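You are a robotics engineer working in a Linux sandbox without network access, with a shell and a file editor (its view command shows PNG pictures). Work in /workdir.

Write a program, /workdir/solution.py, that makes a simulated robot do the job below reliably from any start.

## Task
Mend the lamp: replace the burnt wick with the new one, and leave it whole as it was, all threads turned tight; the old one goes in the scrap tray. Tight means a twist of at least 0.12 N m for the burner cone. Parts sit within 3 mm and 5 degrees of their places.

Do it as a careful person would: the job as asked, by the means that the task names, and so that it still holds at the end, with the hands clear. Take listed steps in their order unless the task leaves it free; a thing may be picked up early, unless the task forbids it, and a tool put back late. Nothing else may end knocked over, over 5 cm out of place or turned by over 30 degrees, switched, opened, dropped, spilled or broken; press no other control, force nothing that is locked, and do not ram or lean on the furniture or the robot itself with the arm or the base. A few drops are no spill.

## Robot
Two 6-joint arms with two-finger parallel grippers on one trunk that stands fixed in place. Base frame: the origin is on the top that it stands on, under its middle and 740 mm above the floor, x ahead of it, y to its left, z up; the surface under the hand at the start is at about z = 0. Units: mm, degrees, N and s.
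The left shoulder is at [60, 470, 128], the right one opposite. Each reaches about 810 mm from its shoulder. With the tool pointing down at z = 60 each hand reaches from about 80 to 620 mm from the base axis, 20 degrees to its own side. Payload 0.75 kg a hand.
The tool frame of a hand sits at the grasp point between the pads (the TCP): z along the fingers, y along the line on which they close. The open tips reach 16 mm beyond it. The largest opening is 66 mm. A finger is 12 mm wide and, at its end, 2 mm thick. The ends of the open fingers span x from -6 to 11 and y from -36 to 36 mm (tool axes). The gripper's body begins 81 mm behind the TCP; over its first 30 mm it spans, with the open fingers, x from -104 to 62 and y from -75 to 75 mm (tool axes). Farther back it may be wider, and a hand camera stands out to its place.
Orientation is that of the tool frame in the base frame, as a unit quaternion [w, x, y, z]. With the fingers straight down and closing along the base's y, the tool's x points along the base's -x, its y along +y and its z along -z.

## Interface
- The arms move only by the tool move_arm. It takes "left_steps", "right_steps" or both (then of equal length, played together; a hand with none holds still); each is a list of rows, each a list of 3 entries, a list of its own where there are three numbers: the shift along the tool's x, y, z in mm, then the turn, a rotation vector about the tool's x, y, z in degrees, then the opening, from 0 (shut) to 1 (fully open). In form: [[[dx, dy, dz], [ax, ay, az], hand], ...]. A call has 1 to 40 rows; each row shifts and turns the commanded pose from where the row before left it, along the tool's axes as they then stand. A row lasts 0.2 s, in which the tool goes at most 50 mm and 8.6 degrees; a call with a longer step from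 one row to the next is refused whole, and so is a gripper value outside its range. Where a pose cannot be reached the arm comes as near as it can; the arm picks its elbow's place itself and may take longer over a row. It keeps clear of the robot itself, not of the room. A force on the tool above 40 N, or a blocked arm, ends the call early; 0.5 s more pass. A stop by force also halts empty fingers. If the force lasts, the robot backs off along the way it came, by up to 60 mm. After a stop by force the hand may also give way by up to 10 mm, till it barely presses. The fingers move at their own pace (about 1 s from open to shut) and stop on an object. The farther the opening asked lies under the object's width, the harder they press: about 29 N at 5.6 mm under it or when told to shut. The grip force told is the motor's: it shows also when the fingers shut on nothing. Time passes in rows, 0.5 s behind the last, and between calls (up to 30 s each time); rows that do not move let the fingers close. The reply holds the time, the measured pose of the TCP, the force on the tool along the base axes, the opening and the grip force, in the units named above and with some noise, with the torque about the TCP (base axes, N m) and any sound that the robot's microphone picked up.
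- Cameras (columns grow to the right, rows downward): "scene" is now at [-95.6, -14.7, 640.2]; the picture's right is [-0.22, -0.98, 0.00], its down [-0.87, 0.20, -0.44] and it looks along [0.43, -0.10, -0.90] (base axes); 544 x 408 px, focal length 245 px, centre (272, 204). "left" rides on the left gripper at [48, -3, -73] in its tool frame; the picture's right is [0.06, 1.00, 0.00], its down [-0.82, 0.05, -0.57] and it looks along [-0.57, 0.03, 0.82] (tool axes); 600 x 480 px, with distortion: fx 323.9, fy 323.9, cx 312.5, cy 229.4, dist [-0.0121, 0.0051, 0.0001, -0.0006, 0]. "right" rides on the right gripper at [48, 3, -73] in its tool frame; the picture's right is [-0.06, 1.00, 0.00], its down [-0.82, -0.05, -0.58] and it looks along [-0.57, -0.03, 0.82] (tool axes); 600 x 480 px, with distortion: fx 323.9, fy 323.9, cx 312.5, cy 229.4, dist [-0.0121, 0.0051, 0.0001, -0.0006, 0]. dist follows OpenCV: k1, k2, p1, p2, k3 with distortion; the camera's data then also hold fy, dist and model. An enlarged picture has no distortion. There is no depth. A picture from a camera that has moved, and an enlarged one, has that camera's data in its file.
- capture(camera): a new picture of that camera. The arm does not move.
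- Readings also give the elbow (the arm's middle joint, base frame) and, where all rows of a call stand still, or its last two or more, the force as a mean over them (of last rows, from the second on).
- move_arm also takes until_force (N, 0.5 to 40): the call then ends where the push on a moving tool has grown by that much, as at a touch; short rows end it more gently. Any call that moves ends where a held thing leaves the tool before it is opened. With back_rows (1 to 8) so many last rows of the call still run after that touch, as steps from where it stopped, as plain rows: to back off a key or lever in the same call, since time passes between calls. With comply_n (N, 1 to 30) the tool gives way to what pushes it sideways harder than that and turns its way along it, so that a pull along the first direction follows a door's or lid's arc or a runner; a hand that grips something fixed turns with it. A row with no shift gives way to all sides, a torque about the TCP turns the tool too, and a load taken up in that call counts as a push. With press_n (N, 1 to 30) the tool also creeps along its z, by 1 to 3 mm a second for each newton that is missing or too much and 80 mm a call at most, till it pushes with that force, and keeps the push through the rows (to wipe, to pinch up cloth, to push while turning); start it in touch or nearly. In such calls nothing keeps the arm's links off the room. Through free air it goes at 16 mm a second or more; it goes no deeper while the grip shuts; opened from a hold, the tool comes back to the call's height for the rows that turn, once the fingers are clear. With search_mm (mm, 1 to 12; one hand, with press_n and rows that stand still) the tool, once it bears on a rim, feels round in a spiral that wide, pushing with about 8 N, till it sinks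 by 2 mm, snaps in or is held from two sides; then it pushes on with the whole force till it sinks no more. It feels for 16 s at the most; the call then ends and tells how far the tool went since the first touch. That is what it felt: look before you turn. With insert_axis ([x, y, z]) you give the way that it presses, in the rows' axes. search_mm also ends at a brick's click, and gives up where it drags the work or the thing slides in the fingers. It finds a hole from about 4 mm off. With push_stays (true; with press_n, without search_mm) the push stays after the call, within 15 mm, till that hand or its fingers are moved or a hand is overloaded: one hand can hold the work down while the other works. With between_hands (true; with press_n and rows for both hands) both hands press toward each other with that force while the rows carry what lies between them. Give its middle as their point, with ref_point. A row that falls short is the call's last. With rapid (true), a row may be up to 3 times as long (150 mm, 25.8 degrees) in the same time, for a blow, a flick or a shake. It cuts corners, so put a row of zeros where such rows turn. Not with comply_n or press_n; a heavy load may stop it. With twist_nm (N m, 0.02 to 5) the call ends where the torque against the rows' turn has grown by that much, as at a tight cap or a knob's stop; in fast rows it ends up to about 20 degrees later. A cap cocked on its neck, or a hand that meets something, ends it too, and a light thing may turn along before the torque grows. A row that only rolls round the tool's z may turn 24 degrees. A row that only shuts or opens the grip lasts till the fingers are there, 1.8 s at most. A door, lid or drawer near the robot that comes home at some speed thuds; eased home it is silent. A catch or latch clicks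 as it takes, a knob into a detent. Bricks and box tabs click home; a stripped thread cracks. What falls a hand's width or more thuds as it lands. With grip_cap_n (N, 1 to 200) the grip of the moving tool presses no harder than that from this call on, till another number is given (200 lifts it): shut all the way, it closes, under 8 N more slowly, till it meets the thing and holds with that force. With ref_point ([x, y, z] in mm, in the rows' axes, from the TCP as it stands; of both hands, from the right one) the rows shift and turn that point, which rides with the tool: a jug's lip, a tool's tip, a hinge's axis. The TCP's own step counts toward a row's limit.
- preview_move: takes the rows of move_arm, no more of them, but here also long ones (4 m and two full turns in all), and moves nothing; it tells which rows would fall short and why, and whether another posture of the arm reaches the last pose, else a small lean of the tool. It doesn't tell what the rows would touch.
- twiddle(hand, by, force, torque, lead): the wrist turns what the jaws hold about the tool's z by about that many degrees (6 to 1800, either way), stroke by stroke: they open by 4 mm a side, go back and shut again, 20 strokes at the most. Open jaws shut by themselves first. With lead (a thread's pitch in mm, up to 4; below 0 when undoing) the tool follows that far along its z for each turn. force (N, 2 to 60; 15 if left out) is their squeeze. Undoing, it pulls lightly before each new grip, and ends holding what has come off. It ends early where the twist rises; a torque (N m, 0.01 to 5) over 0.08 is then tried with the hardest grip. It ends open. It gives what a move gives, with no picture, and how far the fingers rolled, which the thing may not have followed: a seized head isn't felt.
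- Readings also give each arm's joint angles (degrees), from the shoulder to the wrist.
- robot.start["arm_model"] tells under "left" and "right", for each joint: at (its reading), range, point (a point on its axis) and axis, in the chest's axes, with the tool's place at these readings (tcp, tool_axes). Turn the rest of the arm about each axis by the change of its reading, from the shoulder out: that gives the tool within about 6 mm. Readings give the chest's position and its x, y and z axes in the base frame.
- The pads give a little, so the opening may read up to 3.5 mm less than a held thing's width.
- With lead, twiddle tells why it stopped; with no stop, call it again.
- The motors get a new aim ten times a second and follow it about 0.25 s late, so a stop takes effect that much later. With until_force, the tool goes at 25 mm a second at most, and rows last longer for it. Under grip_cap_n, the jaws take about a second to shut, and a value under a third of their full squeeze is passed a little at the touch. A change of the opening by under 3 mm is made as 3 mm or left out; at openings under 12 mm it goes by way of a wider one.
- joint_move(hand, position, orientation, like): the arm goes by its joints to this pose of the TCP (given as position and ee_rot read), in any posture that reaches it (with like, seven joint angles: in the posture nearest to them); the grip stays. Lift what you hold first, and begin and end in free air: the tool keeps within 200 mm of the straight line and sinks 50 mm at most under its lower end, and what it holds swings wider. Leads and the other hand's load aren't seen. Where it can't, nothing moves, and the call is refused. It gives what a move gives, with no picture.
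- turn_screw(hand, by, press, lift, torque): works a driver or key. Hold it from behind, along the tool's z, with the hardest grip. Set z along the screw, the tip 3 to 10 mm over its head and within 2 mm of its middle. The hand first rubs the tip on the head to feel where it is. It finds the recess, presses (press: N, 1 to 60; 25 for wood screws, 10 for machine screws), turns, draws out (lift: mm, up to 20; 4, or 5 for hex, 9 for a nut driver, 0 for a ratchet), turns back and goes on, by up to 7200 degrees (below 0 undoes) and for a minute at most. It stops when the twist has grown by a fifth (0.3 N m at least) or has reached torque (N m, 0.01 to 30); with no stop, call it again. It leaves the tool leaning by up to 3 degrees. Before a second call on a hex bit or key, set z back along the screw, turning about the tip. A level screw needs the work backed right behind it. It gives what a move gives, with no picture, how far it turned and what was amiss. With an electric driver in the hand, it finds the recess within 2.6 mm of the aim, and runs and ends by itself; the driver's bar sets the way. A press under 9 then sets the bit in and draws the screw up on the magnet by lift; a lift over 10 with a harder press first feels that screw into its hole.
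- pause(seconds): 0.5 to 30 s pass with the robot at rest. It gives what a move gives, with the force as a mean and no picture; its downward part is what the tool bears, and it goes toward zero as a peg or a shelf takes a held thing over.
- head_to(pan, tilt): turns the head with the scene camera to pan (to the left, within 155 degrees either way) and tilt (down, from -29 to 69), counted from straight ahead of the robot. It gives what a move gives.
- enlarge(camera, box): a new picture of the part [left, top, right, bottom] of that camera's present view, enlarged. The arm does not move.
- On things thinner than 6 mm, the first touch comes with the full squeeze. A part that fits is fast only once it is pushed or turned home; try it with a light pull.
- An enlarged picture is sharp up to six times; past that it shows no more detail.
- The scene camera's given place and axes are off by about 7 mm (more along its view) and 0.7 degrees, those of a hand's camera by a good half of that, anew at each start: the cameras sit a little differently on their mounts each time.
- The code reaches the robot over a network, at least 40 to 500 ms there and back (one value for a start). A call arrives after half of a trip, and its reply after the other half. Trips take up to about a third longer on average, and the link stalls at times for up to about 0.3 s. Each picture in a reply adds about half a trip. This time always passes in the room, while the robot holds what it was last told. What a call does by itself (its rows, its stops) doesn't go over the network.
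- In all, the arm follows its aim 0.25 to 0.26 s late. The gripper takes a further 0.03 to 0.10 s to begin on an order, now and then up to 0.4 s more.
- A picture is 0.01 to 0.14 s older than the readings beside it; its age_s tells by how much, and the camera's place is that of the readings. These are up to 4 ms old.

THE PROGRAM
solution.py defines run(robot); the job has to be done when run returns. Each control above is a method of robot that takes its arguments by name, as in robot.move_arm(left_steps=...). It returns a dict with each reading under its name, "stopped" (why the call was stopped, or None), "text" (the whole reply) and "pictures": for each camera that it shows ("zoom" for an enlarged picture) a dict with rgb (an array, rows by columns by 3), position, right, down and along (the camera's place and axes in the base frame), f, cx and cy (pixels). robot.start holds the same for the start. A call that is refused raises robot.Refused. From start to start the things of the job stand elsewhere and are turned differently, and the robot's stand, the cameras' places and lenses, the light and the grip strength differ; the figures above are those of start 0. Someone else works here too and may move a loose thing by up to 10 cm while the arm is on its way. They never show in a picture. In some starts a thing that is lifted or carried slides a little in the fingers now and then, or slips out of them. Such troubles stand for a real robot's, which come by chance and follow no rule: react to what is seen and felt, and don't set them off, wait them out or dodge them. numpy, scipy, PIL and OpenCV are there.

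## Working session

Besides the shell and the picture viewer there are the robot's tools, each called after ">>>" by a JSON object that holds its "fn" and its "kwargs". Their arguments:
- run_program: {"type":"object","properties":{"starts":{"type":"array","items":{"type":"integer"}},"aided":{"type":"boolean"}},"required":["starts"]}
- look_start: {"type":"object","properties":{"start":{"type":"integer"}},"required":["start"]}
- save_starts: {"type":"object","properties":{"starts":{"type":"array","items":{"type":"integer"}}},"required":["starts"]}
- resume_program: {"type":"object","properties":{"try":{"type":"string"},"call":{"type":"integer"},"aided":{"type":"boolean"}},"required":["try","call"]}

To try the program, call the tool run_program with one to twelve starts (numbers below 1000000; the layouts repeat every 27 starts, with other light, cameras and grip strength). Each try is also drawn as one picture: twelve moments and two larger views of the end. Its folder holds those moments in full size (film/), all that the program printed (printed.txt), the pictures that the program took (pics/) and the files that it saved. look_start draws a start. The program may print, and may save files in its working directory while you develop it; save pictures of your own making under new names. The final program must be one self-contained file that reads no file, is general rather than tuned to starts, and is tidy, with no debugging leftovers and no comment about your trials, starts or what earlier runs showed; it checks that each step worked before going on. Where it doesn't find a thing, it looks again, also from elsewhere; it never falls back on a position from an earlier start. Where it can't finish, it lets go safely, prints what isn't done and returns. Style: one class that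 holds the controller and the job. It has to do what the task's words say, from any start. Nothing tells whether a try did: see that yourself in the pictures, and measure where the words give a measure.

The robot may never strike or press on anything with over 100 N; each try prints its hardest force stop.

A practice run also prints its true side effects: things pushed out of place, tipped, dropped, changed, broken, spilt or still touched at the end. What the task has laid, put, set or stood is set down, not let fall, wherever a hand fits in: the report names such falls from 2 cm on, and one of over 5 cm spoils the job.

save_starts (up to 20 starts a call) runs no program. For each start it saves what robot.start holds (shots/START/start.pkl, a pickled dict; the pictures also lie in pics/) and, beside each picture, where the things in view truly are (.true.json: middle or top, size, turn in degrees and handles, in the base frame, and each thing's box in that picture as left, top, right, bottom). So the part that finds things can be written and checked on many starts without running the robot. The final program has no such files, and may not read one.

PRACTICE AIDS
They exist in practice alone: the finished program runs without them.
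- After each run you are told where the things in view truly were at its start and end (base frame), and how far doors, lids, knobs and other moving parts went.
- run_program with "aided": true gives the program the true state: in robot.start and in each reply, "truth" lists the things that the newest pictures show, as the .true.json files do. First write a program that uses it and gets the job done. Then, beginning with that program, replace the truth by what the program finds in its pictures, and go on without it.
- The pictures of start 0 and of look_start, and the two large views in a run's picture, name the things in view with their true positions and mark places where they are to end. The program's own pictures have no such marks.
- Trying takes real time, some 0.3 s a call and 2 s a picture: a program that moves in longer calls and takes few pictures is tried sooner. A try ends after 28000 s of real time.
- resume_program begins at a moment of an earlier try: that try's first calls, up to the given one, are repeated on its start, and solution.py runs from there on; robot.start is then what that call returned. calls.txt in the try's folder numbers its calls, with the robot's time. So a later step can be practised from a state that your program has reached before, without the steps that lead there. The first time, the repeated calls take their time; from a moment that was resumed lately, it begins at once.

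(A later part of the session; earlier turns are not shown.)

```bash
cd /workdir && cp -r src src_wip && cp src_028/* src/ && cat build.py fin.py && cat src/a_head.py src/b_motion.py
```

```text
import sys,glob
src=''.join(open(f).read() for f in sorted(glob.glob('src/*.py')))
open('core.py','w').write(src)
if len(sys.argv)>1: open('solution.py','w').write(src+''.join('\n\n'+open(f).read() for f in sys.argv[1:] if f!='final'))
def run(robot):
    LampMender(robot).mend()
"""Replace the burnt wick of an oil lamp with a two-armed robot.

Shade, chimney and burner cone are taken off and stood on the table, the burnt
wick goes into the scrap tray, the new one into the socket, and the lamp is put
together again. The arms' readings are some degrees off, so outlines of the
parts are fitted to the pictures, and one Kalman filter learns both where the
parts are and how arms and cameras err. Units: mm, N, s; angles in degrees.
"""
from itertools import product
from types import SimpleNamespace

import cv2
import numpy as np
from scipy.spatial.transform import Rotation

HANDS = ("left", "right")
UP = np.array([0.0, 0.0, 1.0])

# The arm: links, safe joint ranges, and how far a command must lead a joint.
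UPPER_ARM, UPPER_ARM_BEND, FOREARM, HAND = 305.84, 11.218, 300.0, 199.7
JOINT_LOW = np.array([-170.0, -70.0, 20.0, -110.0, 15.0, -165.0])
JOINT_HIGH = np.array([170.0, 66.0, 165.0, 110.0, 122.0, 165.0])
FRICTION_LEAD = np.array([0.16, 0.68, 0.42, 0.3, 0.24, 0.17])
WEIGHT_LEAD = np.array([0.0, -0.5, 0.1, 0.0, -0.15, 0.0])
DEAD_BAND = np.array([0.1, 0.0, 0.0, 0.2, 0.0, 0.5])  # smaller corrections would only overshoot
STIFFNESS = np.array([2.5, 2.6, 3.3, 0.8, 1.3, 0.3])  # N m per degree
JOINT_PACE = np.array([6.0, 5.0, 5.0, 7.0, 6.0, 8.0])  # degrees per row
FULL_OPENING = 66.0
MAST_TOP = np.array([-100.0, 0.0, 640.0])

# Turned parts as profiles of (radius, height, surface up to this point).
WICK = [(0, 0, ""), (4, 0, "brass"), (4.5, 17.8, "brass"), (8.2, 17.8, "brass"), (8.2, 21, "brass"),
        (5.8, 21, "brass"), (5.8, 42.3, "brass"), (4.5, 42.3, "brass"), (4.4, 50.5, "white"),
        (3.6, 52, "white"), (0, 52, "white")]
PROFILES = {
    "lamp": [
        [(0, 0, ""), (56, 0, "blue"), (56, 6, "blue"), (43, 10.6, "blue"), (21, 18.6, "blue"),
         (16.7, 28, "blue"), (20.3, 38, "blue"), (40.4, 46.6, "blue"), (46.2, 54, "blue"),
         (46.2, 71.5, "blue"), (40, 78.6, "blue"), (17.7, 91, "blue"), (16.7, 96, "blue"),
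         (16, 107.6, "brass"), (26, 109.5, "dark"), (26.4, 122, "dark"), (0, 122, "brass")],
        [(44.6, 125, ""), (56.7, 125, "brass"), (56.7, 134, "brass"), (55, 134, "brass"),
         (55, 127, "brass"), (45, 126.7, "brass"), (44.6, 125, "dark")]],
    "shade": [
        [(52.8, 0, ""), (52.8, 12, "white"), (52, 19, "white"), (49.2, 31, "white"), (44.7, 41.3, "white"),
         (36.7, 52.7, "white"), (28.5, 59.5, "white"), (27, 63, "white"), (27, 76, "white"),
         (24.1, 76, "white"), (0, 76, "plain")]],
    "chimney": [
        [(21, 0, ""), (23, 10, "glass"), (26.6, 22, "glass"), (28.9, 39, "glass"), (26.5, 50, "glass"),
         (20, 68, "glass"), (17.2, 85, "glass"), (17.1, 125, "glass"), (15.5, 125, "glass rim")]],
    "cone": [
        [(0, 0, ""), (12.2, 0, "dark"), (16.7, 0, "brass"), (16.7, 21.5, "brass"), (16.2, 23.7, "brass"),
         (14.2, 28.6, "brass"), (9.1, 32, "brass"), (7.25, 32, "brass"), (0, 32, "dark")]],
    "new wick": [WICK],
    "burnt wick": [[(r, z, "dark") for r, z, _ in WICK]]}

# For each part: the height of its foot on the lamp and how far above that it enters its seat; the gap
# and the tilt within which it counts as seated; the height, width and force at which it is gripped.
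PARTS = {name: SimpleNamespace(**dict(zip(("seat", "entry", "gap", "tilt", "grip", "width", "squeeze"), numbers)))
         for name, *numbers in (("burnt wick", 100, 18, 5, 4, 36, 11.8, 20),
                                ("new wick", 100, 18, 5, 4, 36, 11.8, 20),
                                ("cone", 112, 6, 3, 5, 23.5, 34, 200),
                                ("chimney", 112, 10, 4, 2, 106, 34, 20),
                                ("shade", 127, 7, 2.3, 2, 69.5, 53, 22))}
THREAD_PITCH, THREAD_LENGTH = 2.0, 4.0
THREAD_ANGLE = 360 * THREAD_LENGTH / THREAD_PITCH
TIGHT_TWIST = 0.24  # N m as read, of which up to 0.06 is the friction of the wrist
TRAY_FLOOR = 4.0
LYING = {"new wick": 97, "burnt wick": 97, "cone": 90, "chimney": 97}  # tilt of a part that has fallen over
LEANS = (-135, -95, -48, -20, -10, 0, 10, 20, 28, 52, 58, 95, 135)  # of the fingers against a part's axis
STEPS = [("shade", "table"), ("chimney", "table"), ("cone", "table"), ("burnt wick", "tray"),
         ("new wick", "lamp"), ("cone", "lamp"), ("chimney", "lamp"), ("shade", "lamp")]

# Square things as faces: half length, (y, z) of two long sides, tint inside against outside.
FACES = {
    "tray": [(65, (-50, 22), (50, 22), (1, 0)), (61.5, (-46.5, 22), (46.5, 22), (-1, 0))],
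    "block": [(45, (-19, 27), (19, 27), (0.3, 1))],
    "leaflet": [(210, (-96, 2), (57, 265), (1, 0.1))]}
BYSTANDERS = ("leaflet", "block")  # only to be kept clear of

# The part of the table on which things are sought: x and y limits.
BENCH = (-40, 480), (-380, 560)
CELL = {"lamp": 80, "leaflet": 80, "tray": 160, "block": 160}

# How a surface differs from the table in brightness and warmth.
TINT = {"plain": (0, 0), "white": (4.5, 0.5), "brass": (-0.7, 5.5), "blue": (-1.5, -4),
        "dark": (-5, 0), "glass": (1, 0), "glass rim": (2, 0)}


class LampMender:
    """Moves the arms, watches the parts and does the job.

    A LookupError(thing, what happened) is a mishap after which the thing is
    sought again and the step is tried anew; a RuntimeError ends the job.
    """

    def __init__(self, robot):
        self.robot = robot
        self.state, self.covariance, self.slot = np.zeros(0), np.zeros((0, 0)), {}
        self.things, self.shapes, self.on_lamp, self.lamp_hand = {}, dict(PROFILES), [], None
        self.shoulder, self.mount, self.joints = {}, {}, {}
        for hand, side in zip(HANDS, (1, -1)):
            self.shoulder[hand] = np.add(robot.start["chest position"], robot.start["arm_model"][hand]["point"][1])
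            lens_axes = np.array([(0.0599 * side, 0.9982, 0), (-0.8165, 0.049 * side, -0.5753), (-0.5743, 0.0344 * side, 0.818)])
            self.mount[hand] = np.array([47.85, -2.9 * side, -72.95]), Rotation.from_matrix(lens_axes.T).as_matrix()
            self.track(hand, np.zeros(12), [1, 1, 1.2, 2, 2.5, 2] + [3, 2.5, 4.5] + [0.35] * 3)
        self.track("scene", np.zeros(6), [5] * 3 + [0.5] * 3)
        self.take_in(robot.start)
        self.opening = {hand: 1.0 for hand in HANDS}
        self.way = {hand: np.zeros(6) for hand in HANDS}
        self.command, self.goal, self.last_look = dict(self.joints), dict(self.joints), dict(self.joints)

    # ------------------------------------------------------------- kinematics

    @staticmethod
    def about(axis, degrees):
        """Rotation matrices about the x, y or z axis (0, 1, 2)."""
        angle = np.radians(degrees)
        i, j = (axis + 1) % 3, (axis + 2) % 3
        matrix = np.zeros(np.shape(angle) + (3, 3))
        matrix[..., axis, axis] = 1
        matrix[..., i, i] = matrix[..., j, j] = np.cos(angle)
        matrix[..., j, i], matrix[..., i, j] = np.sin(angle), -np.sin(angle)
        return matrix

    @staticmethod
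    def turned(vector):
        """Rotation matrix of a rotation vector."""
        return cv2.Rodrigues(np.radians(np.asarray(vector, float)))[0]

    def links(self, hand, joints):
        """Elbow, wrist, grasp point and tool axes for (arrays of) joint angles."""
        q = np.moveaxis(np.asarray(joints, float), -1, 0)
        waist = self.about(2, q[0])
        elbow = self.shoulder[hand] + UPPER_ARM * (waist @ self.about(1, q[1] + UPPER_ARM_BEND))[..., 2]
        forearm = waist @ self.about(1, q[1] + q[2])
        wrist = elbow + FOREARM * forearm[..., 2]
        axes = forearm @ self.about(2, q[3]) @ self.about(1, q[4]) @ self.about(2, q[5])
        return elbow, wrist, wrist + HAND * axes[..., 2], axes

    def solve(self, hand, point, axes):
        """Joint angles for (arrays of) tool poses; NaN where out of reach."""
        wrist = point - HAND * axes[..., 2] - self.shoulder[hand]
        span = np.linalg.norm(wrist, axis=-1)
        lean = np.arccos(wrist[..., 2] / span)
        with np.errstate(invalid="ignore"):
            upper = lean - np.arccos((span ** 2 + UPPER_ARM ** 2 - FOREARM ** 2) / (2 * span * UPPER_ARM))
            fore = lean + np.arccos((span ** 2 + FOREARM ** 2 - UPPER_ARM ** 2) / (2 * span * FOREARM))
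            waist, upper, fore = np.degrees([np.arctan2(wrist[..., 1], wrist[..., 0]), upper, fore])
            rest = self.about(1, -fore) @ self.about(2, -waist) @ axes
            roll, pitch, spin = np.degrees([np.arctan2(rest[..., 1, 2], rest[..., 0, 2]),
                                            np.arccos(rest[..., 2, 2]),
                                            np.arctan2(rest[..., 2, 1], -rest[..., 2, 0])])
        upper = upper - UPPER_ARM_BEND
        return np.stack([waist, upper, fore - upper, roll, pitch, spin], -1)

    def pointing_down(self, heading, lean=0.0):
        """Tool axes with the camera looking toward heading and the fingers leaning that way."""
        return self.about(2, heading) @ self.about(1, 180 - np.asarray(lean, float))

    def offsets(self, hand, state=None):
        """What has to be added to a hand's joint readings to get the true angles."""
        return (self.state if state is None else state)[self.slot[hand]][:6]

    def tool(self, hand, joints=None, state=None):
        """True grasp point and tool axes, by default as the hand stands now."""
        joints = self.joints[hand] if joints is None else joints
        return self.links(hand, joints + self.offsets(hand, state))[2:]

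    def joints_for(self, hand, point, axes):
        """Joint readings at which the tool truly has this pose."""
        return self.solve(hand, point, axes) - self.offsets(hand)

    @staticmethod
    def within_range(joints, slack=0.0):
        return np.all((joints > JOINT_LOW - slack) & (joints < JOINT_HIGH + slack), axis=-1)

    # ----------------------------------------------------------------- motion

    def take_in(self, reply):
        """Keep the readings of a reply."""
        self.reading = reply
        for hand in HANDS:
            w, x, y, z = reply[hand + "_ee_rot"]
            self.joints[hand] = self.solve(hand, np.array(reply[hand + "_position"], float),
                                           Rotation.from_quat([x, y, z, w]).as_matrix())
        return reply

    def width(self, hand):
        return self.reading[hand + "_grip_width"]

    def pressing(self, hand):
        return self.reading[hand + "_contact_force"][2]

    def held(self, hand):
        return next((name for name, thing in self.things.items() if thing.hand == hand), None)

    def play(self, hand, commands, **options):
        """Send commanded joint angles as rows; tell whether they all ran."""
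        rows = []
        point, axes = self.links(hand, self.command[hand])[2:]
        for next_point, next_axes in zip(*self.links(hand, commands)[2:]):
            turn = Rotation.from_matrix(axes.T @ next_axes).as_rotvec(degrees=True)
            pieces = int(max(np.linalg.norm(next_point - point) / 48, np.linalg.norm(turn) / 8.4)) + 1
            shift = (next_point - point) / pieces
            for _ in range(pieces):
                rows.append([(axes.T @ shift).tolist(), (turn / pieces).tolist(), self.opening[hand]])
                axes = axes @ self.turned(turn / pieces)
            point, axes = next_point, next_axes
        self.command[hand] = commands[-1]
        for first in range(0, len(rows), 40):
            reply = self.take_in(self.robot.move_arm(**{hand + "_steps": rows[first:first + 40]}, **options))
            done = not reply["stopped"] and "out of reach" not in reply["text"]
            if not done:
                self.command[hand] = self.joints[hand] + WEIGHT_LEAD
            name = self.held(hand)
            if name and self.width(hand) < 0.6 * PARTS[name].width:
                del self.things[name]
                raise LookupError(name, "has slipped out of the fingers")
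            if not done:
                return False
        return True

    def follow(self, hand, path, free=True, gain=1.0, rest=1, **options):
        """Lead the joints along a path of readings, making up for their friction.

        After a move through free air the lead is known again, so the record of
        the commanded pose is set from the readings; in touch it is left alone.
        """
        commands, before = [], self.joints[hand] if free else self.goal[hand]
        lead = self.command[hand] - before
        for joints in path:
            moving = np.abs(joints - before) > 0.025
            self.way[hand] = np.where(moving, np.sign(joints - before), self.way[hand])
            full = WEIGHT_LEAD + FRICTION_LEAD * self.way[hand]
            lead = np.where(moving, lead + gain * (full - lead), lead)
            before = np.where(moving, joints, before)
            commands.append(joints + lead)
        self.goal[hand] = path[-1]
        done = self.play(hand, np.array(commands + commands[-1:] * rest), **options)
        if not done:
            self.way[hand] = np.zeros(6)
        if free or not done:
            self.anchor(hand)
        return done

    def anchor(self, hand):
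        self.goal[hand] = self.joints[hand]
        self.command[hand] = self.joints[hand] + WEIGHT_LEAD + FRICTION_LEAD * self.way[hand]

    @staticmethod
    def easing(steps):
        """Shares of a way at which rows end: at least that many, slow at both ends."""
        count = int(np.ceil(steps)) + 2
        speed = np.minimum(np.minimum(np.arange(count) + 1, count - np.arange(count)), 3)
        return np.cumsum(speed) / speed.sum()

    def straight(self, hand, point, axes, step, start=None):
        """Joint readings along a straight line to a true pose."""
        from_point, from_axes = self.tool(hand, start)
        turn = Rotation.from_matrix(axes @ from_axes.T).as_rotvec(degrees=True)
        shares = self.easing(max(np.linalg.norm(point - from_point) / step, np.linalg.norm(turn) / 5))
        path = self.joints_for(hand, from_point + np.outer(shares, point - from_point),
                               Rotation.from_rotvec(np.outer(shares, turn), degrees=True).as_matrix() @ from_axes)
        if not self.within_range(path, 3.5).all():
            raise RuntimeError(f"the {hand} hand cannot reach where it has to go")
        return path

    def move(self, hand, point, axes=None, step=15.0, within=None, tip=(0, 0, 0)):
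        """Go straight to a true pose, and correct till the tip is within so many mm."""
        axes = self.tool(hand)[1] if axes is None else axes
        done = self.follow(hand, self.straight(hand, point, axes, step))
        for _ in range(4 if within else 0):
            now_point, now_axes = self.tool(hand)
            if not done or now_point[2] > point[2] + 6 and self.pressing(hand) > 20:
                raise LookupError("lamp", f"or something else has stopped the {hand} hand")
            if np.linalg.norm(now_point - point + (now_axes - axes) @ tip) < within:
                break
            done = self.follow(hand, [self.joints_for(hand, point, axes)], gain=0.8)

    def fingers(self, hand, opening, **options):
        """Open or shut the fingers to so many mm and tell how wide they stand."""
        self.opening[hand] = float(np.clip(opening / FULL_OPENING, 0, 1))
        self.play(hand, np.array([self.command[hand]] * 3), **options)
        return self.width(hand)

    def push_lead(self, hand, force):
        """How far the commands must lead the joints for the tool to push with a force."""
        nudged = self.links(hand, self.joints[hand] + 0.01 * np.eye(6))[2] - self.links(hand, self.joints[hand])[2]
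        torque = nudged @ force / np.radians(10)
        return WEIGHT_LEAD + FRICTION_LEAD * np.tanh(torque / 0.5) + torque / STIFFNESS

    def relax(self, hand):
        """Take back the command till the tool no longer pushes on what it touches."""
        self.play(hand, np.array([self.joints[hand] + WEIGHT_LEAD] * 2))
        self.way[hand], self.goal[hand] = np.zeros(6), self.joints[hand]

    def rise(self, hand, height, step=12.0):
        self.move(hand, self.tool(hand)[0] + height * UP, step=step)

    def feel_down(self, hand, point, axes, beyond):
        """Sink step by step to a pose and on, till the tool stalls; tell how far above the pose it stands."""
        for height in np.arange(self.tool(hand)[0][2] - point[2] - 2.5, -beyond, -2.5):
            joints, goal = self.joints_for(hand, point + height * UP, axes), self.goal[hand]
            done = self.follow(hand, [np.where(np.abs(joints - goal) < DEAD_BAND, goal, joints)], free=False)
            lag = self.tool(hand)[0][2] - point[2] - height
            if lag > (3.5 if self.pressing(hand) > 9 else 6.5) or not done:
                break
            if lag < 1.0:
                self.anchor(hand)
        return self.tool(hand)[0][2] - point[2]
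```

```bash
cd /workdir && cat src/c_vision.py
```

```text
    # ------------------------------------------------------------- estimation

    def track(self, name, mean, sigma):
        """Give a name six or more numbers in the filter, forgetting what was known of it."""
        if name not in self.slot:
            self.slot[name] = np.arange(len(self.state), len(self.state) + len(mean))
            self.state = np.r_[self.state, mean]
            self.covariance = np.pad(self.covariance, (0, len(mean)))
        slot = self.slot[name]
        self.state[slot] = mean
        self.covariance[slot, :] = self.covariance[:, slot] = 0
        self.doubt(name, sigma)

    def doubt(self, name, sigma):
        slot = self.slot[name][:len(sigma)]
        self.covariance[slot, slot] += np.square(sigma)

    def put(self, name, point, axes=None, hand=None, sigma=(10, 10, 0.1, 0.05, 0.05, 0)):
        """Record a thing at a pose in the base frame, or in a hand's tool frame."""
        self.things[name] = SimpleNamespace(axes=np.eye(3) if axes is None else axes, hand=hand)
        self.track(name, np.r_[point, 0, 0, 0], sigma)

    def local_pose(self, name, state=None):
        numbers = (self.state if state is None else state)[self.slot[name]]
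        return numbers[:3], self.turned(numbers[3:]) @ self.things[name].axes

    def pose(self, name, state=None):
        """A thing's origin and axes in the base frame."""
        point, axes = self.local_pose(name, state)
        if self.things[name].hand:
            tool_point, tool_axes = self.tool(self.things[name].hand, state=state)
            return tool_point + tool_axes @ point, tool_axes @ axes
        return point.copy(), axes

    def where(self, name):
        return self.pose(name)[0]

    def eye(self, view, state=None):
        """True place and axes of the camera that took a view."""
        error = (self.state if state is None else state)[self.slot[view.camera]][-6:]
        if view.camera == "scene":
            return view.point + error[:3], self.turned(error[3:]) @ view.axes
        point, axes = self.tool(view.camera, view.joints, state)
        mount_point, mount_axes = self.mount[view.camera]
        return point + axes @ (mount_point + error[:3]), axes @ self.turned(error[3:]) @ mount_axes

    # ---------------------------------------------------------------- pictures

    def view_of(self, camera, picture):
        """A picture with its lens, and its brightness and warmth as two channels."""
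        root = np.sqrt(picture["rgb"].astype(np.float32) + 4)
        tint = np.dstack([root.mean(2), root[..., 0] - root[..., 2]])
        return SimpleNamespace(
            camera=camera, tint=cv2.GaussianBlur(tint, (0, 0), 0.8), slopes={},
            joints=self.joints.get(camera), width=self.width(camera) if camera in HANDS else None,
            size=np.array(tint.shape[1::-1]), point=np.array(picture["position"], float),
            axes=Rotation.from_matrix(np.array([picture[k] for k in ("right", "down", "along")]).T).as_matrix(),
            focal=np.array([picture["f"], picture.get("fy", picture["f"])]),
            centre=np.array([picture["cx"], picture["cy"]]) - 0.5, lens=picture.get("dist", np.zeros(5)))

    def snap(self, camera):
        if camera in HANDS:
            moved = np.abs(self.joints[camera] - self.last_look[camera]).max()
            self.last_look[camera] = self.joints[camera]
            self.doubt(camera, np.full(6, min(0.03 + 0.006 * moved, 0.2)))
        return self.view_of(camera, self.robot.capture(camera=camera)["pictures"][camera])

    @staticmethod
    def pixels(view, points):
        """Where points, given in the camera's frame, show in the picture."""
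        flat = np.clip(points[..., :2] / np.maximum(points[..., 2:], 1.0), -3, 3)
        x, y = flat[..., 0], flat[..., 1]
        k1, k2, p1, p2, k3 = view.lens
        r2 = x * x + y * y
        radial = 1 + r2 * (k1 + r2 * (k2 + r2 * k3))
        bent = np.stack([x * radial + 2 * p1 * x * y + p2 * (r2 + 2 * x * x),
                         y * radial + 2 * p2 * x * y + p1 * (r2 + 2 * y * y)], -1)
        return view.centre + view.focal * bent

    def project(self, view, name, points, state=None):
        """Where points of a thing, given in its own frame, show in the picture."""
        eye_point, eye_axes = self.eye(view, state)
        point, axes = self.tool(view.camera, view.joints, state) if name == "fingers" else self.pose(name, state)
        return self.pixels(view, (points @ axes.T + point - eye_point) @ eye_axes)

    # ---------------------------------------------------------------- outlines

    @staticmethod
    def finger_corners(view, side):
        """Four corners along the outline of a finger, as its camera sees it."""
        y = view.width / 2
        return np.array([(15.96, y + 8.85, -13.3), (9.055, y - 1.5, 16.7), (9.055, y, 16.7),
                         (-1.8, y, 16.82), (-9.27, y, -28.18)]) * (1, side, 1)

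    def in_sight(self, view, spots):
        """Which picture points lie inside the frame and beside the fingers."""
        seen = np.all((spots > 3) & (spots < view.size - 4), axis=-1)
        for side in (1, -1) if view.camera in HANDS else ():
            back, _, top, tip, root = self.project(view, "fingers", self.finger_corners(view, side))
            beyond = [side * (spots - a) @ ((b - a)[::-1] * (1, -1)) / np.linalg.norm(b - a)
                      for a, b in ((top, back), (tip, top), (root, tip))]
            seen &= np.max(beyond, axis=0) > 3
        return seen

    @staticmethod
    def cast(bands, eye, rays):
        """First band of a turned part that each ray meets, and after how many ray lengths."""
        r0, z0, r1, z1 = bands.T
        rise = np.where(np.abs(z1 - z0) < 0.01, 0.01, z1 - z0)
        slope = (r1 - r0) / rise
        radius, growth = r0 + slope * (eye[2] - z0), slope * rays[:, 2:]
        a = (rays[:, :2] ** 2).sum(1, keepdims=True) - growth ** 2
        b = (rays[:, :2] @ eye[:2])[:, None] - radius * growth
        square = b * b - a * (eye[:2] @ eye[:2] - radius ** 2)
        reach = np.full(a.shape, 1e6)
        for sign in (1, -1):
            t = (sign * np.sqrt(np.abs(square)) - b) / (a + 1e-12)
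            share = (eye[2] + t * rays[:, 2:] - z0) / rise
            reach = np.where((square >= 0) & (t > 0) & (share >= 0) & (share <= 1) & (t < reach), t, reach)
        return reach.argmin(1), reach.min(1)

    def bands(self, name):
        """The conical bands of a turned thing, with their surfaces."""
        pairs = [pair for line in self.shapes[name] for pair in zip(line, line[1:])]
        return np.array([a[:2] + b[:2] for a, b in pairs], float), [b[2] for _, b in pairs]

    def contours(self, name, eye, spacing):
        """Points and tangents of all rims and flanks that may show as edges from an eye."""
        bands, surfaces = self.bands(name)
        points, tangents = [], []
        facing = []
        for (r0, z0, r1, z1), surface in zip(bands, surfaces):
            facing.append(lambda angle, r=r0, z=z0, dr=r1 - r0, dz=z1 - z0:
                          dz * (eye[0] * np.cos(angle) + eye[1] * np.sin(angle) - r) > dr * (eye[2] - z))
            cosine = (r0 + (r1 - r0) * (eye[2] - z0) / (z1 - z0 + 1e-9)) / (np.hypot(*eye[:2]) + 1e-9)
            for sign in (1, -1) if abs(cosine) < 1 else ():
                angle = np.arctan2(eye[1], eye[0]) + sign * np.arccos(cosine)
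                ends = np.array([(r * np.cos(angle), r * np.sin(angle), z) for r, z in ((r0, z0), (r1, z1))])
                length = np.linalg.norm(ends[1] - ends[0])
                count = int(length / spacing) + 1
                points.append(ends[0] + np.outer((np.arange(count) + 0.5) / count, ends[1] - ends[0]))
                tangents.append(np.tile((ends[1] - ends[0]) / length, (count, 1)))
        for k, band in enumerate(bands):
            joined = k + 1 < len(bands) and np.array_equal(bands[k + 1, :2], band[2:])
            opens = k == 0 or not np.array_equal(bands[k - 1, 2:], band[:2])
            for (r, z), inner in [(band[2:], joined)] + [(band[:2], False)] * opens:
                angle = np.linspace(0, 2 * np.pi, int(2 * np.pi * r / spacing) + 8 * (r > 0), endpoint=False)
                if inner and surfaces[k] == surfaces[k + 1]:
                    angle = angle[facing[k](angle) != facing[k + 1](angle)]
                points.append(np.c_[r * np.cos(angle), r * np.sin(angle), np.full(len(angle), z)])
                tangents.append(np.c_[-np.sin(angle), np.cos(angle), 0 * angle])
        return np.vstack(points), np.vstack(tangents)

    def surfaces_met(self, name, eye, rays):
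        """Surface and distance at which rays from the eye first meet a turned thing.

        Glass counts only on the thing whose outline is being drawn.
        """
        met, nearest = np.full(len(rays), "plain", object), np.full(len(rays), 1e6)
        for other in self.things.keys() & self.shapes.keys():
            bands, surfaces = self.bands(other)
            solid = np.array([other == name or not s.startswith("glass") for s in surfaces])
            if solid.any():
                point, axes = self.pose(other)
                band, reach = self.cast(bands[solid], (eye - point) @ axes, rays @ axes)
                met = np.where(reach < nearest, np.array(surfaces, object)[solid][band], met)
                nearest = np.minimum(reach, nearest)
        return met, nearest

    def outline(self, view, name):
        """The edges that a thing should show: points, tangents and the change in tint across them."""
        if name in FACES or name == "fingers":
            points, tangents, steps = self.wire_outline(view, name)
            outside = np.zeros(len(points))
        else:
            eye = self.eye(view)[0]
            point, axes = self.pose(name)
            size = self.bands(name)[0].max()
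            spacing = min(5 * np.linalg.norm(eye - point) / view.focal[0], size / 25)
            points, tangents = self.contours(name, (eye - point) @ axes, max(spacing, size / 60))
            rays = points @ axes.T + point - eye
            distance = np.linalg.norm(rays, axis=1, keepdims=True)
            aside = np.cross(rays, tangents @ axes.T)
            aside *= 0.12 / (np.linalg.norm(aside, axis=1, keepdims=True) + 1e-9)
            (back, back_at), (front, front_at) = (self.surfaces_met(name, eye, (rays + s * aside) / distance)
                                                  for s in (-1, 1))
            gaps = np.array([back_at, front_at]) - distance.T
            keep = (gaps.max(0) > -1.5) & (gaps.min(0) > -5) & (gaps.min(0) < 5) & (back != front)
            steps = np.array([np.subtract(TINT[b], TINT[a]) for a, b in zip(back, front)])
            outside = 1.0 * (front == "plain") - (back == "plain")
            points, tangents, steps, outside = points[keep], tangents[keep], steps[keep], outside[keep]
        if name != "fingers":
            seen = self.in_sight(view, self.project(view, name, points))
            points, tangents, steps, outside = points[seen], tangents[seen], steps[seen], outside[seen]
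        return SimpleNamespace(name=name, points=points, tangents=tangents, outside=outside, full=70,
                               steps=steps / np.maximum(np.linalg.norm(steps, axis=1, keepdims=True), 1e-6))

    def wire_outline(self, view, name):
        """Points, tangents and steps in tint along the straight edges of a square thing or the fingers."""
        lines = []
        for side in (1, -1) if name == "fingers" else ():
            back, thin, top, tip, root = self.finger_corners(view, side)
            lines += [(a, b, n, (side, 0)) for a, b, n in ((back, thin, 25), (top, tip, 8), (tip, root, 25))]
        for half, front, back, tint in FACES.get(name, ()):
            point, axes = self.pose(name)
            eye = (self.eye(view)[0] - point) @ axes
            corners = np.array([(-half, *front), (half, *front), (half, *back), (-half, *back)])
            for a, b in zip(corners, np.roll(corners, -1, axis=0)):
                wall_shows = name == "block" and np.cross(b - a, eye - a)[2] < 0
                flat = (1, 1, not wall_shows)
                lines.append((a * flat, b * flat, 24 // len(FACES[name]), np.negative(tint)))
        points, tangents, steps = [], [], []
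        for a, b, count, step in lines:
            points += [a + share * (b - a) for share in (np.arange(count) + 1) / (count + 1)]
            tangents += [(b - a) / np.linalg.norm(b - a)] * count
            steps += [step] * count
        return np.array(points), np.array(tangents), np.array(steps, float)

    def on_picture(self, view, edges, state=None):
        """Picture points of an outline and the unit normals there."""
        spots, ahead = self.project(view, edges.name, np.array([edges.points, edges.points + 0.01 * edges.tangents]), state)
        along = ahead - spots
        return spots, along[:, ::-1] * (-1, 1) / (np.linalg.norm(along, axis=1, keepdims=True) + 1e-12)

    # ----------------------------------------------------------------- fitting

    @staticmethod
    def agreement(slope, steps):
        """How well slopes of tint bear out expected steps, from -1 to 1; no step expects any edge."""
        along = slope[..., 0] * steps[..., 0] + slope[..., 1] * steps[..., 1]
        strength = np.where(steps.any(-1), along, 0.5 * np.abs(slope[..., 0]))
        return strength, strength / (np.abs(strength) + 0.35)

    def matches(self, view, edges, radius, zoom=0.0, count=1):
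        """Shift an outline within a radius (pixels) and enlarge it by up to a share; return the best scores and places."""
        spots, normals = self.on_picture(view, edges)
        signed = np.flatnonzero(edges.steps.any(1))
        if len(signed) < 20:
            return []
        size = np.ptp(spots, axis=0).max()
        stride = 2 if size > 70 else 1
        if stride not in view.slopes:
            smooth = cv2.GaussianBlur(view.tint, (0, 0), 0.4 + 1.3 * (stride - 1))
            slopes = np.dstack([np.gradient(smooth, axis=1), np.gradient(smooth, axis=0)]) * stride
            view.slopes[stride] = np.pad(slopes, ((160, 160), (160, 160), (0, 0)))
        shifts = np.arange(-int(min(radius, 150)), int(min(radius, 150)) + 1, stride)
        growths = np.arange(-int(zoom * size / 5), int(zoom * size / 5) + 1) * 5 / size
        zoomed = spots + np.multiply.outer(growths, spots - spots.mean(0))
        signed = signed[::len(signed) // 150 + 1]
        score = np.zeros((len(zoomed), len(shifts), len(shifts)), np.float32)
        for layer, k in product(range(len(zoomed)), signed):
            x, y = np.clip(np.round(zoomed[layer, k]), 0, view.size - 1).astype(int) + 160 + shifts[0]
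            window = view.slopes[stride][y:y + len(shifts) * stride:stride, x:x + len(shifts) * stride:stride]
            strength = window @ np.float32(np.outer(normals[k], edges.steps[k]).ravel())
            score[layer] += strength / (np.abs(strength) + 0.35) / len(signed)
        found = []
        for _ in range(count):
            layer, row, column = np.unravel_index(score.argmax(), score.shape)
            found.append((score[layer, row, column], zoomed[layer] + (shifts[column], shifts[row])))
            score[max(layer - 1, 0):layer + 2, max(row - 3, 0):row + 4, max(column - 3, 0):column + 4] = -1
        return found

    def nearest_edges(self, view, edges, spots, normals, spread):
        """For each outline point the offset to the likeliest edge along its normal, its weight and its sharpness.

        Shiny things are full of edges, so one with calm ground beyond it is preferred.
        """
        along = np.arange(-np.ceil(2.5 * spread) - 1, np.ceil(2.5 * spread) + 1.1, 0.5)

        def tint_at(offsets):
            line = np.float32(spots[:, None] + normals[:, None] * offsets[..., None])
            return cv2.remap(view.tint, line, None, cv2.INTER_CUBIC, borderMode=cv2.BORDER_REPLICATE)

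        strength, score = self.agreement(2 * np.gradient(tint_at(along), axis=1), edges.steps[:, None])
        peak = (strength[:, 1:-1] >= strength[:, 2:]) & (strength[:, 1:-1] > strength[:, :-2])
        sharpness = peak * np.maximum(score[:, 1:-1], 0) * np.exp(-0.5 * (along[1:-1] / spread) ** 2)
        beyond = [tint_at(along[1:-1] + gap * edges.outside[:, None]) for gap in (2, 4, 6, 9)]
        weight = sharpness / (1 + np.square(np.ptp(beyond, axis=0) / 1.5).sum(-1))
        row, best = np.arange(len(spots)), weight.argmax(1)
        before, top, after = (strength[row, best + k] for k in range(3))
        offset = along[best + 1] + 0.25 * (before - after) / np.minimum(before + after - 2 * top, -1e-6)
        return np.clip(offset, along[0], along[-1]), weight[row, best], sharpness[row, best]

    @staticmethod
    def picture_flaws(spots, normals, edges):
        """Edge shifts that blur, bloom and an imperfect model cause without any change of pose."""
        spread = 0.005 * (spots - spots.mean(0))
        return np.c_[0.25 * normals, normals * spread[:, :1], normals * spread[:, 1:], 0.3 * edges.steps[:, 0]]

    def fit(self, view, edges, aim, loose):
        """Lay an outline on the picture's edges, starting from the picture points `aim`.

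        The thing's pose is given the extra doubt `loose`. Returns the quality of
        the fit and its normal equations, without changing the filter.
        """
        own = self.slot.get(edges.name, np.zeros(0, int))
        free = np.r_[self.slot[view.camera], own]
        prior = self.covariance[np.ix_(free, free)] + np.diag(np.r_[np.zeros(len(free) - len(own)), np.square(loose)])
        state = self.state.copy()
        for round_, spread in enumerate((2, 2, 3, 2.5, 2, 1.5, 1.2, 1, 1, 1)):
            spots, normals = self.on_picture(view, edges, state)
            if round_ < 2:
                offset, weight = ((aim - spots) * normals).sum(1), np.ones(len(spots))
            else:
                offset, weight, sharpness = self.nearest_edges(view, edges, spots, normals, spread)
            if round_ in (0, 2, 6):
                slope = np.zeros((len(spots), len(free)))
                for column, index in enumerate(free):
                    nudged = state.copy()
                    nudged[index] += 0.01
                    slope[:, column] = ((self.project(view, edges.name, edges.points, nudged) - spots) * normals).sum(1) * 100
            weight_of = weight / (0.4 * spread) ** 2 * min(1.0, 60 / len(spots))
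            flaws = self.picture_flaws(spots, normals, edges)
            weighted, flawed = slope.T * weight_of, flaws.T * weight_of
            weighted -= weighted @ flaws @ np.linalg.solve(flawed @ flaws + np.eye(flaws.shape[1]), flawed)
            matrix = weighted @ slope
            vector = weighted @ (offset + slope @ (state - self.state)[free])
            gain = np.linalg.solve(np.eye(len(free)) + matrix @ prior, vector)
            state[free] = self.state[free] + prior @ gain
        quality, strain = sharpness[edges.steps.any(1)].mean(), gain @ prior @ gain
        return SimpleNamespace(merit=quality * self.share_seen(edges) - 0.003 * strain, quality=quality, strain=strain,
                               state=state, free=free, matrix=matrix, vector=vector, evidence=vector @ prior @ gain)

    def adopt(self, name, found, loose):
        """Put a fit into the filter; a thing that is clearly not where it was has moved."""
        free, unit = found.free, np.eye(len(found.free))
        prior = self.covariance[np.ix_(free, free)]
        unmoved = found.vector @ prior @ np.linalg.solve(unit + found.matrix @ prior, found.vector)
        if found.evidence - unmoved > 12:
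            self.doubt(name, loose)
        gain = self.covariance[:, free] @ np.linalg.inv(unit + found.matrix @ self.covariance[np.ix_(free, free)])
        self.state = self.state + gain @ found.vector
        self.covariance = self.covariance - gain @ found.matrix @ self.covariance[free]
        self.covariance = (self.covariance + self.covariance.T) / 2

    @staticmethod
    def share_seen(edges):
        return np.sqrt(min(edges.steps.any(1).sum() / edges.full, 1))

    def best_fit(self, view, name, radius, loose):
        """The best fit of a thing within a radius (pixels) of where it is believed to be, if it is in sight."""
        edges = self.outline(view, name)
        zoom = 0.14 if name == "fingers" else 0.04 + 0.01 * loose[2]
        fits = [self.fit(view, edges, aim, loose) for _, aim in self.matches(view, edges, radius, zoom, 3)]
        return max(fits, key=lambda fit: fit.merit, default=None)

    def measure(self, view, name, radius=25, loose=(15, 15, 0, 0, 0, 0), least=0.23):
        """Fit a thing near where it is believed to be; tell whether it was seen."""
        loose = () if name == "fingers" else loose
        found = self.best_fit(view, name, radius, loose)
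        if not found or found.merit < least:
            return False
        self.adopt(name, found, loose)
        return True

    def search(self, views, name, stances, cell, area=BENCH):
        """Seek a thing all over an area, cell by cell; return scores and likely poses, the best first.

        Stances are the (height, axes) in which the thing may rest there.
        """
        loose = (cell, cell, 0, 0, 0, 15 * (len(stances) > 1))
        guesses, found = [], []
        for view in views:
            for x, y in product(*(np.arange(low + cell / 2, high, cell) for low, high in area)):
                radius = view.focal[0] * (0.6 * cell / np.linalg.norm(self.eye(view)[0] - (x, y, 50)) + self.wobble(view))
                for height, axes in stances:
                    self.put(name, (x, y, height), axes)
                    edges = self.outline(view, name)
                    guesses += [(score * self.share_seen(edges), view, (x, y, height), axes, edges, aim)
                                for score, aim in self.matches(view, edges, radius)]
        for _, view, point, axes, edges, aim in sorted(guesses, key=lambda guess: -guess[0])[:40]:
            self.put(name, point, axes)
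            pose = self.pose(name, self.fit(view, edges, aim, loose).state)
            if all(np.linalg.norm(pose[0] - other[1][0]) > 12 or np.trace(pose[1].T @ other[1][1]) < 2.9 for other in found):
                self.put(name, *pose)
                fits = [self.best_fit(each, name, 6 + each.focal[0] * self.wobble(each), loose) for each in views]
                merits = sorted([fit.merit for fit in fits if fit] + [0, 0])
                found.append((merits[-1] + 0.5 * merits[-2], pose))
        del self.things[name]
        return sorted(found, key=lambda each: -each[0])

    def wobble(self, view):
        """How far, in radians, a camera's line of sight may be off."""
        slot = self.slot[view.camera]
        turns = np.zeros((3, len(slot)))
        for column, index in enumerate(slot):
            nudged = self.state.copy()
            nudged[index] += 1
            turns[:, column] = self.eye(view, nudged)[1][:, 2] - self.eye(view)[1][:, 2]
        return 2 * np.sqrt(np.trace(turns @ self.covariance[np.ix_(slot, slot)] @ turns.T))
```

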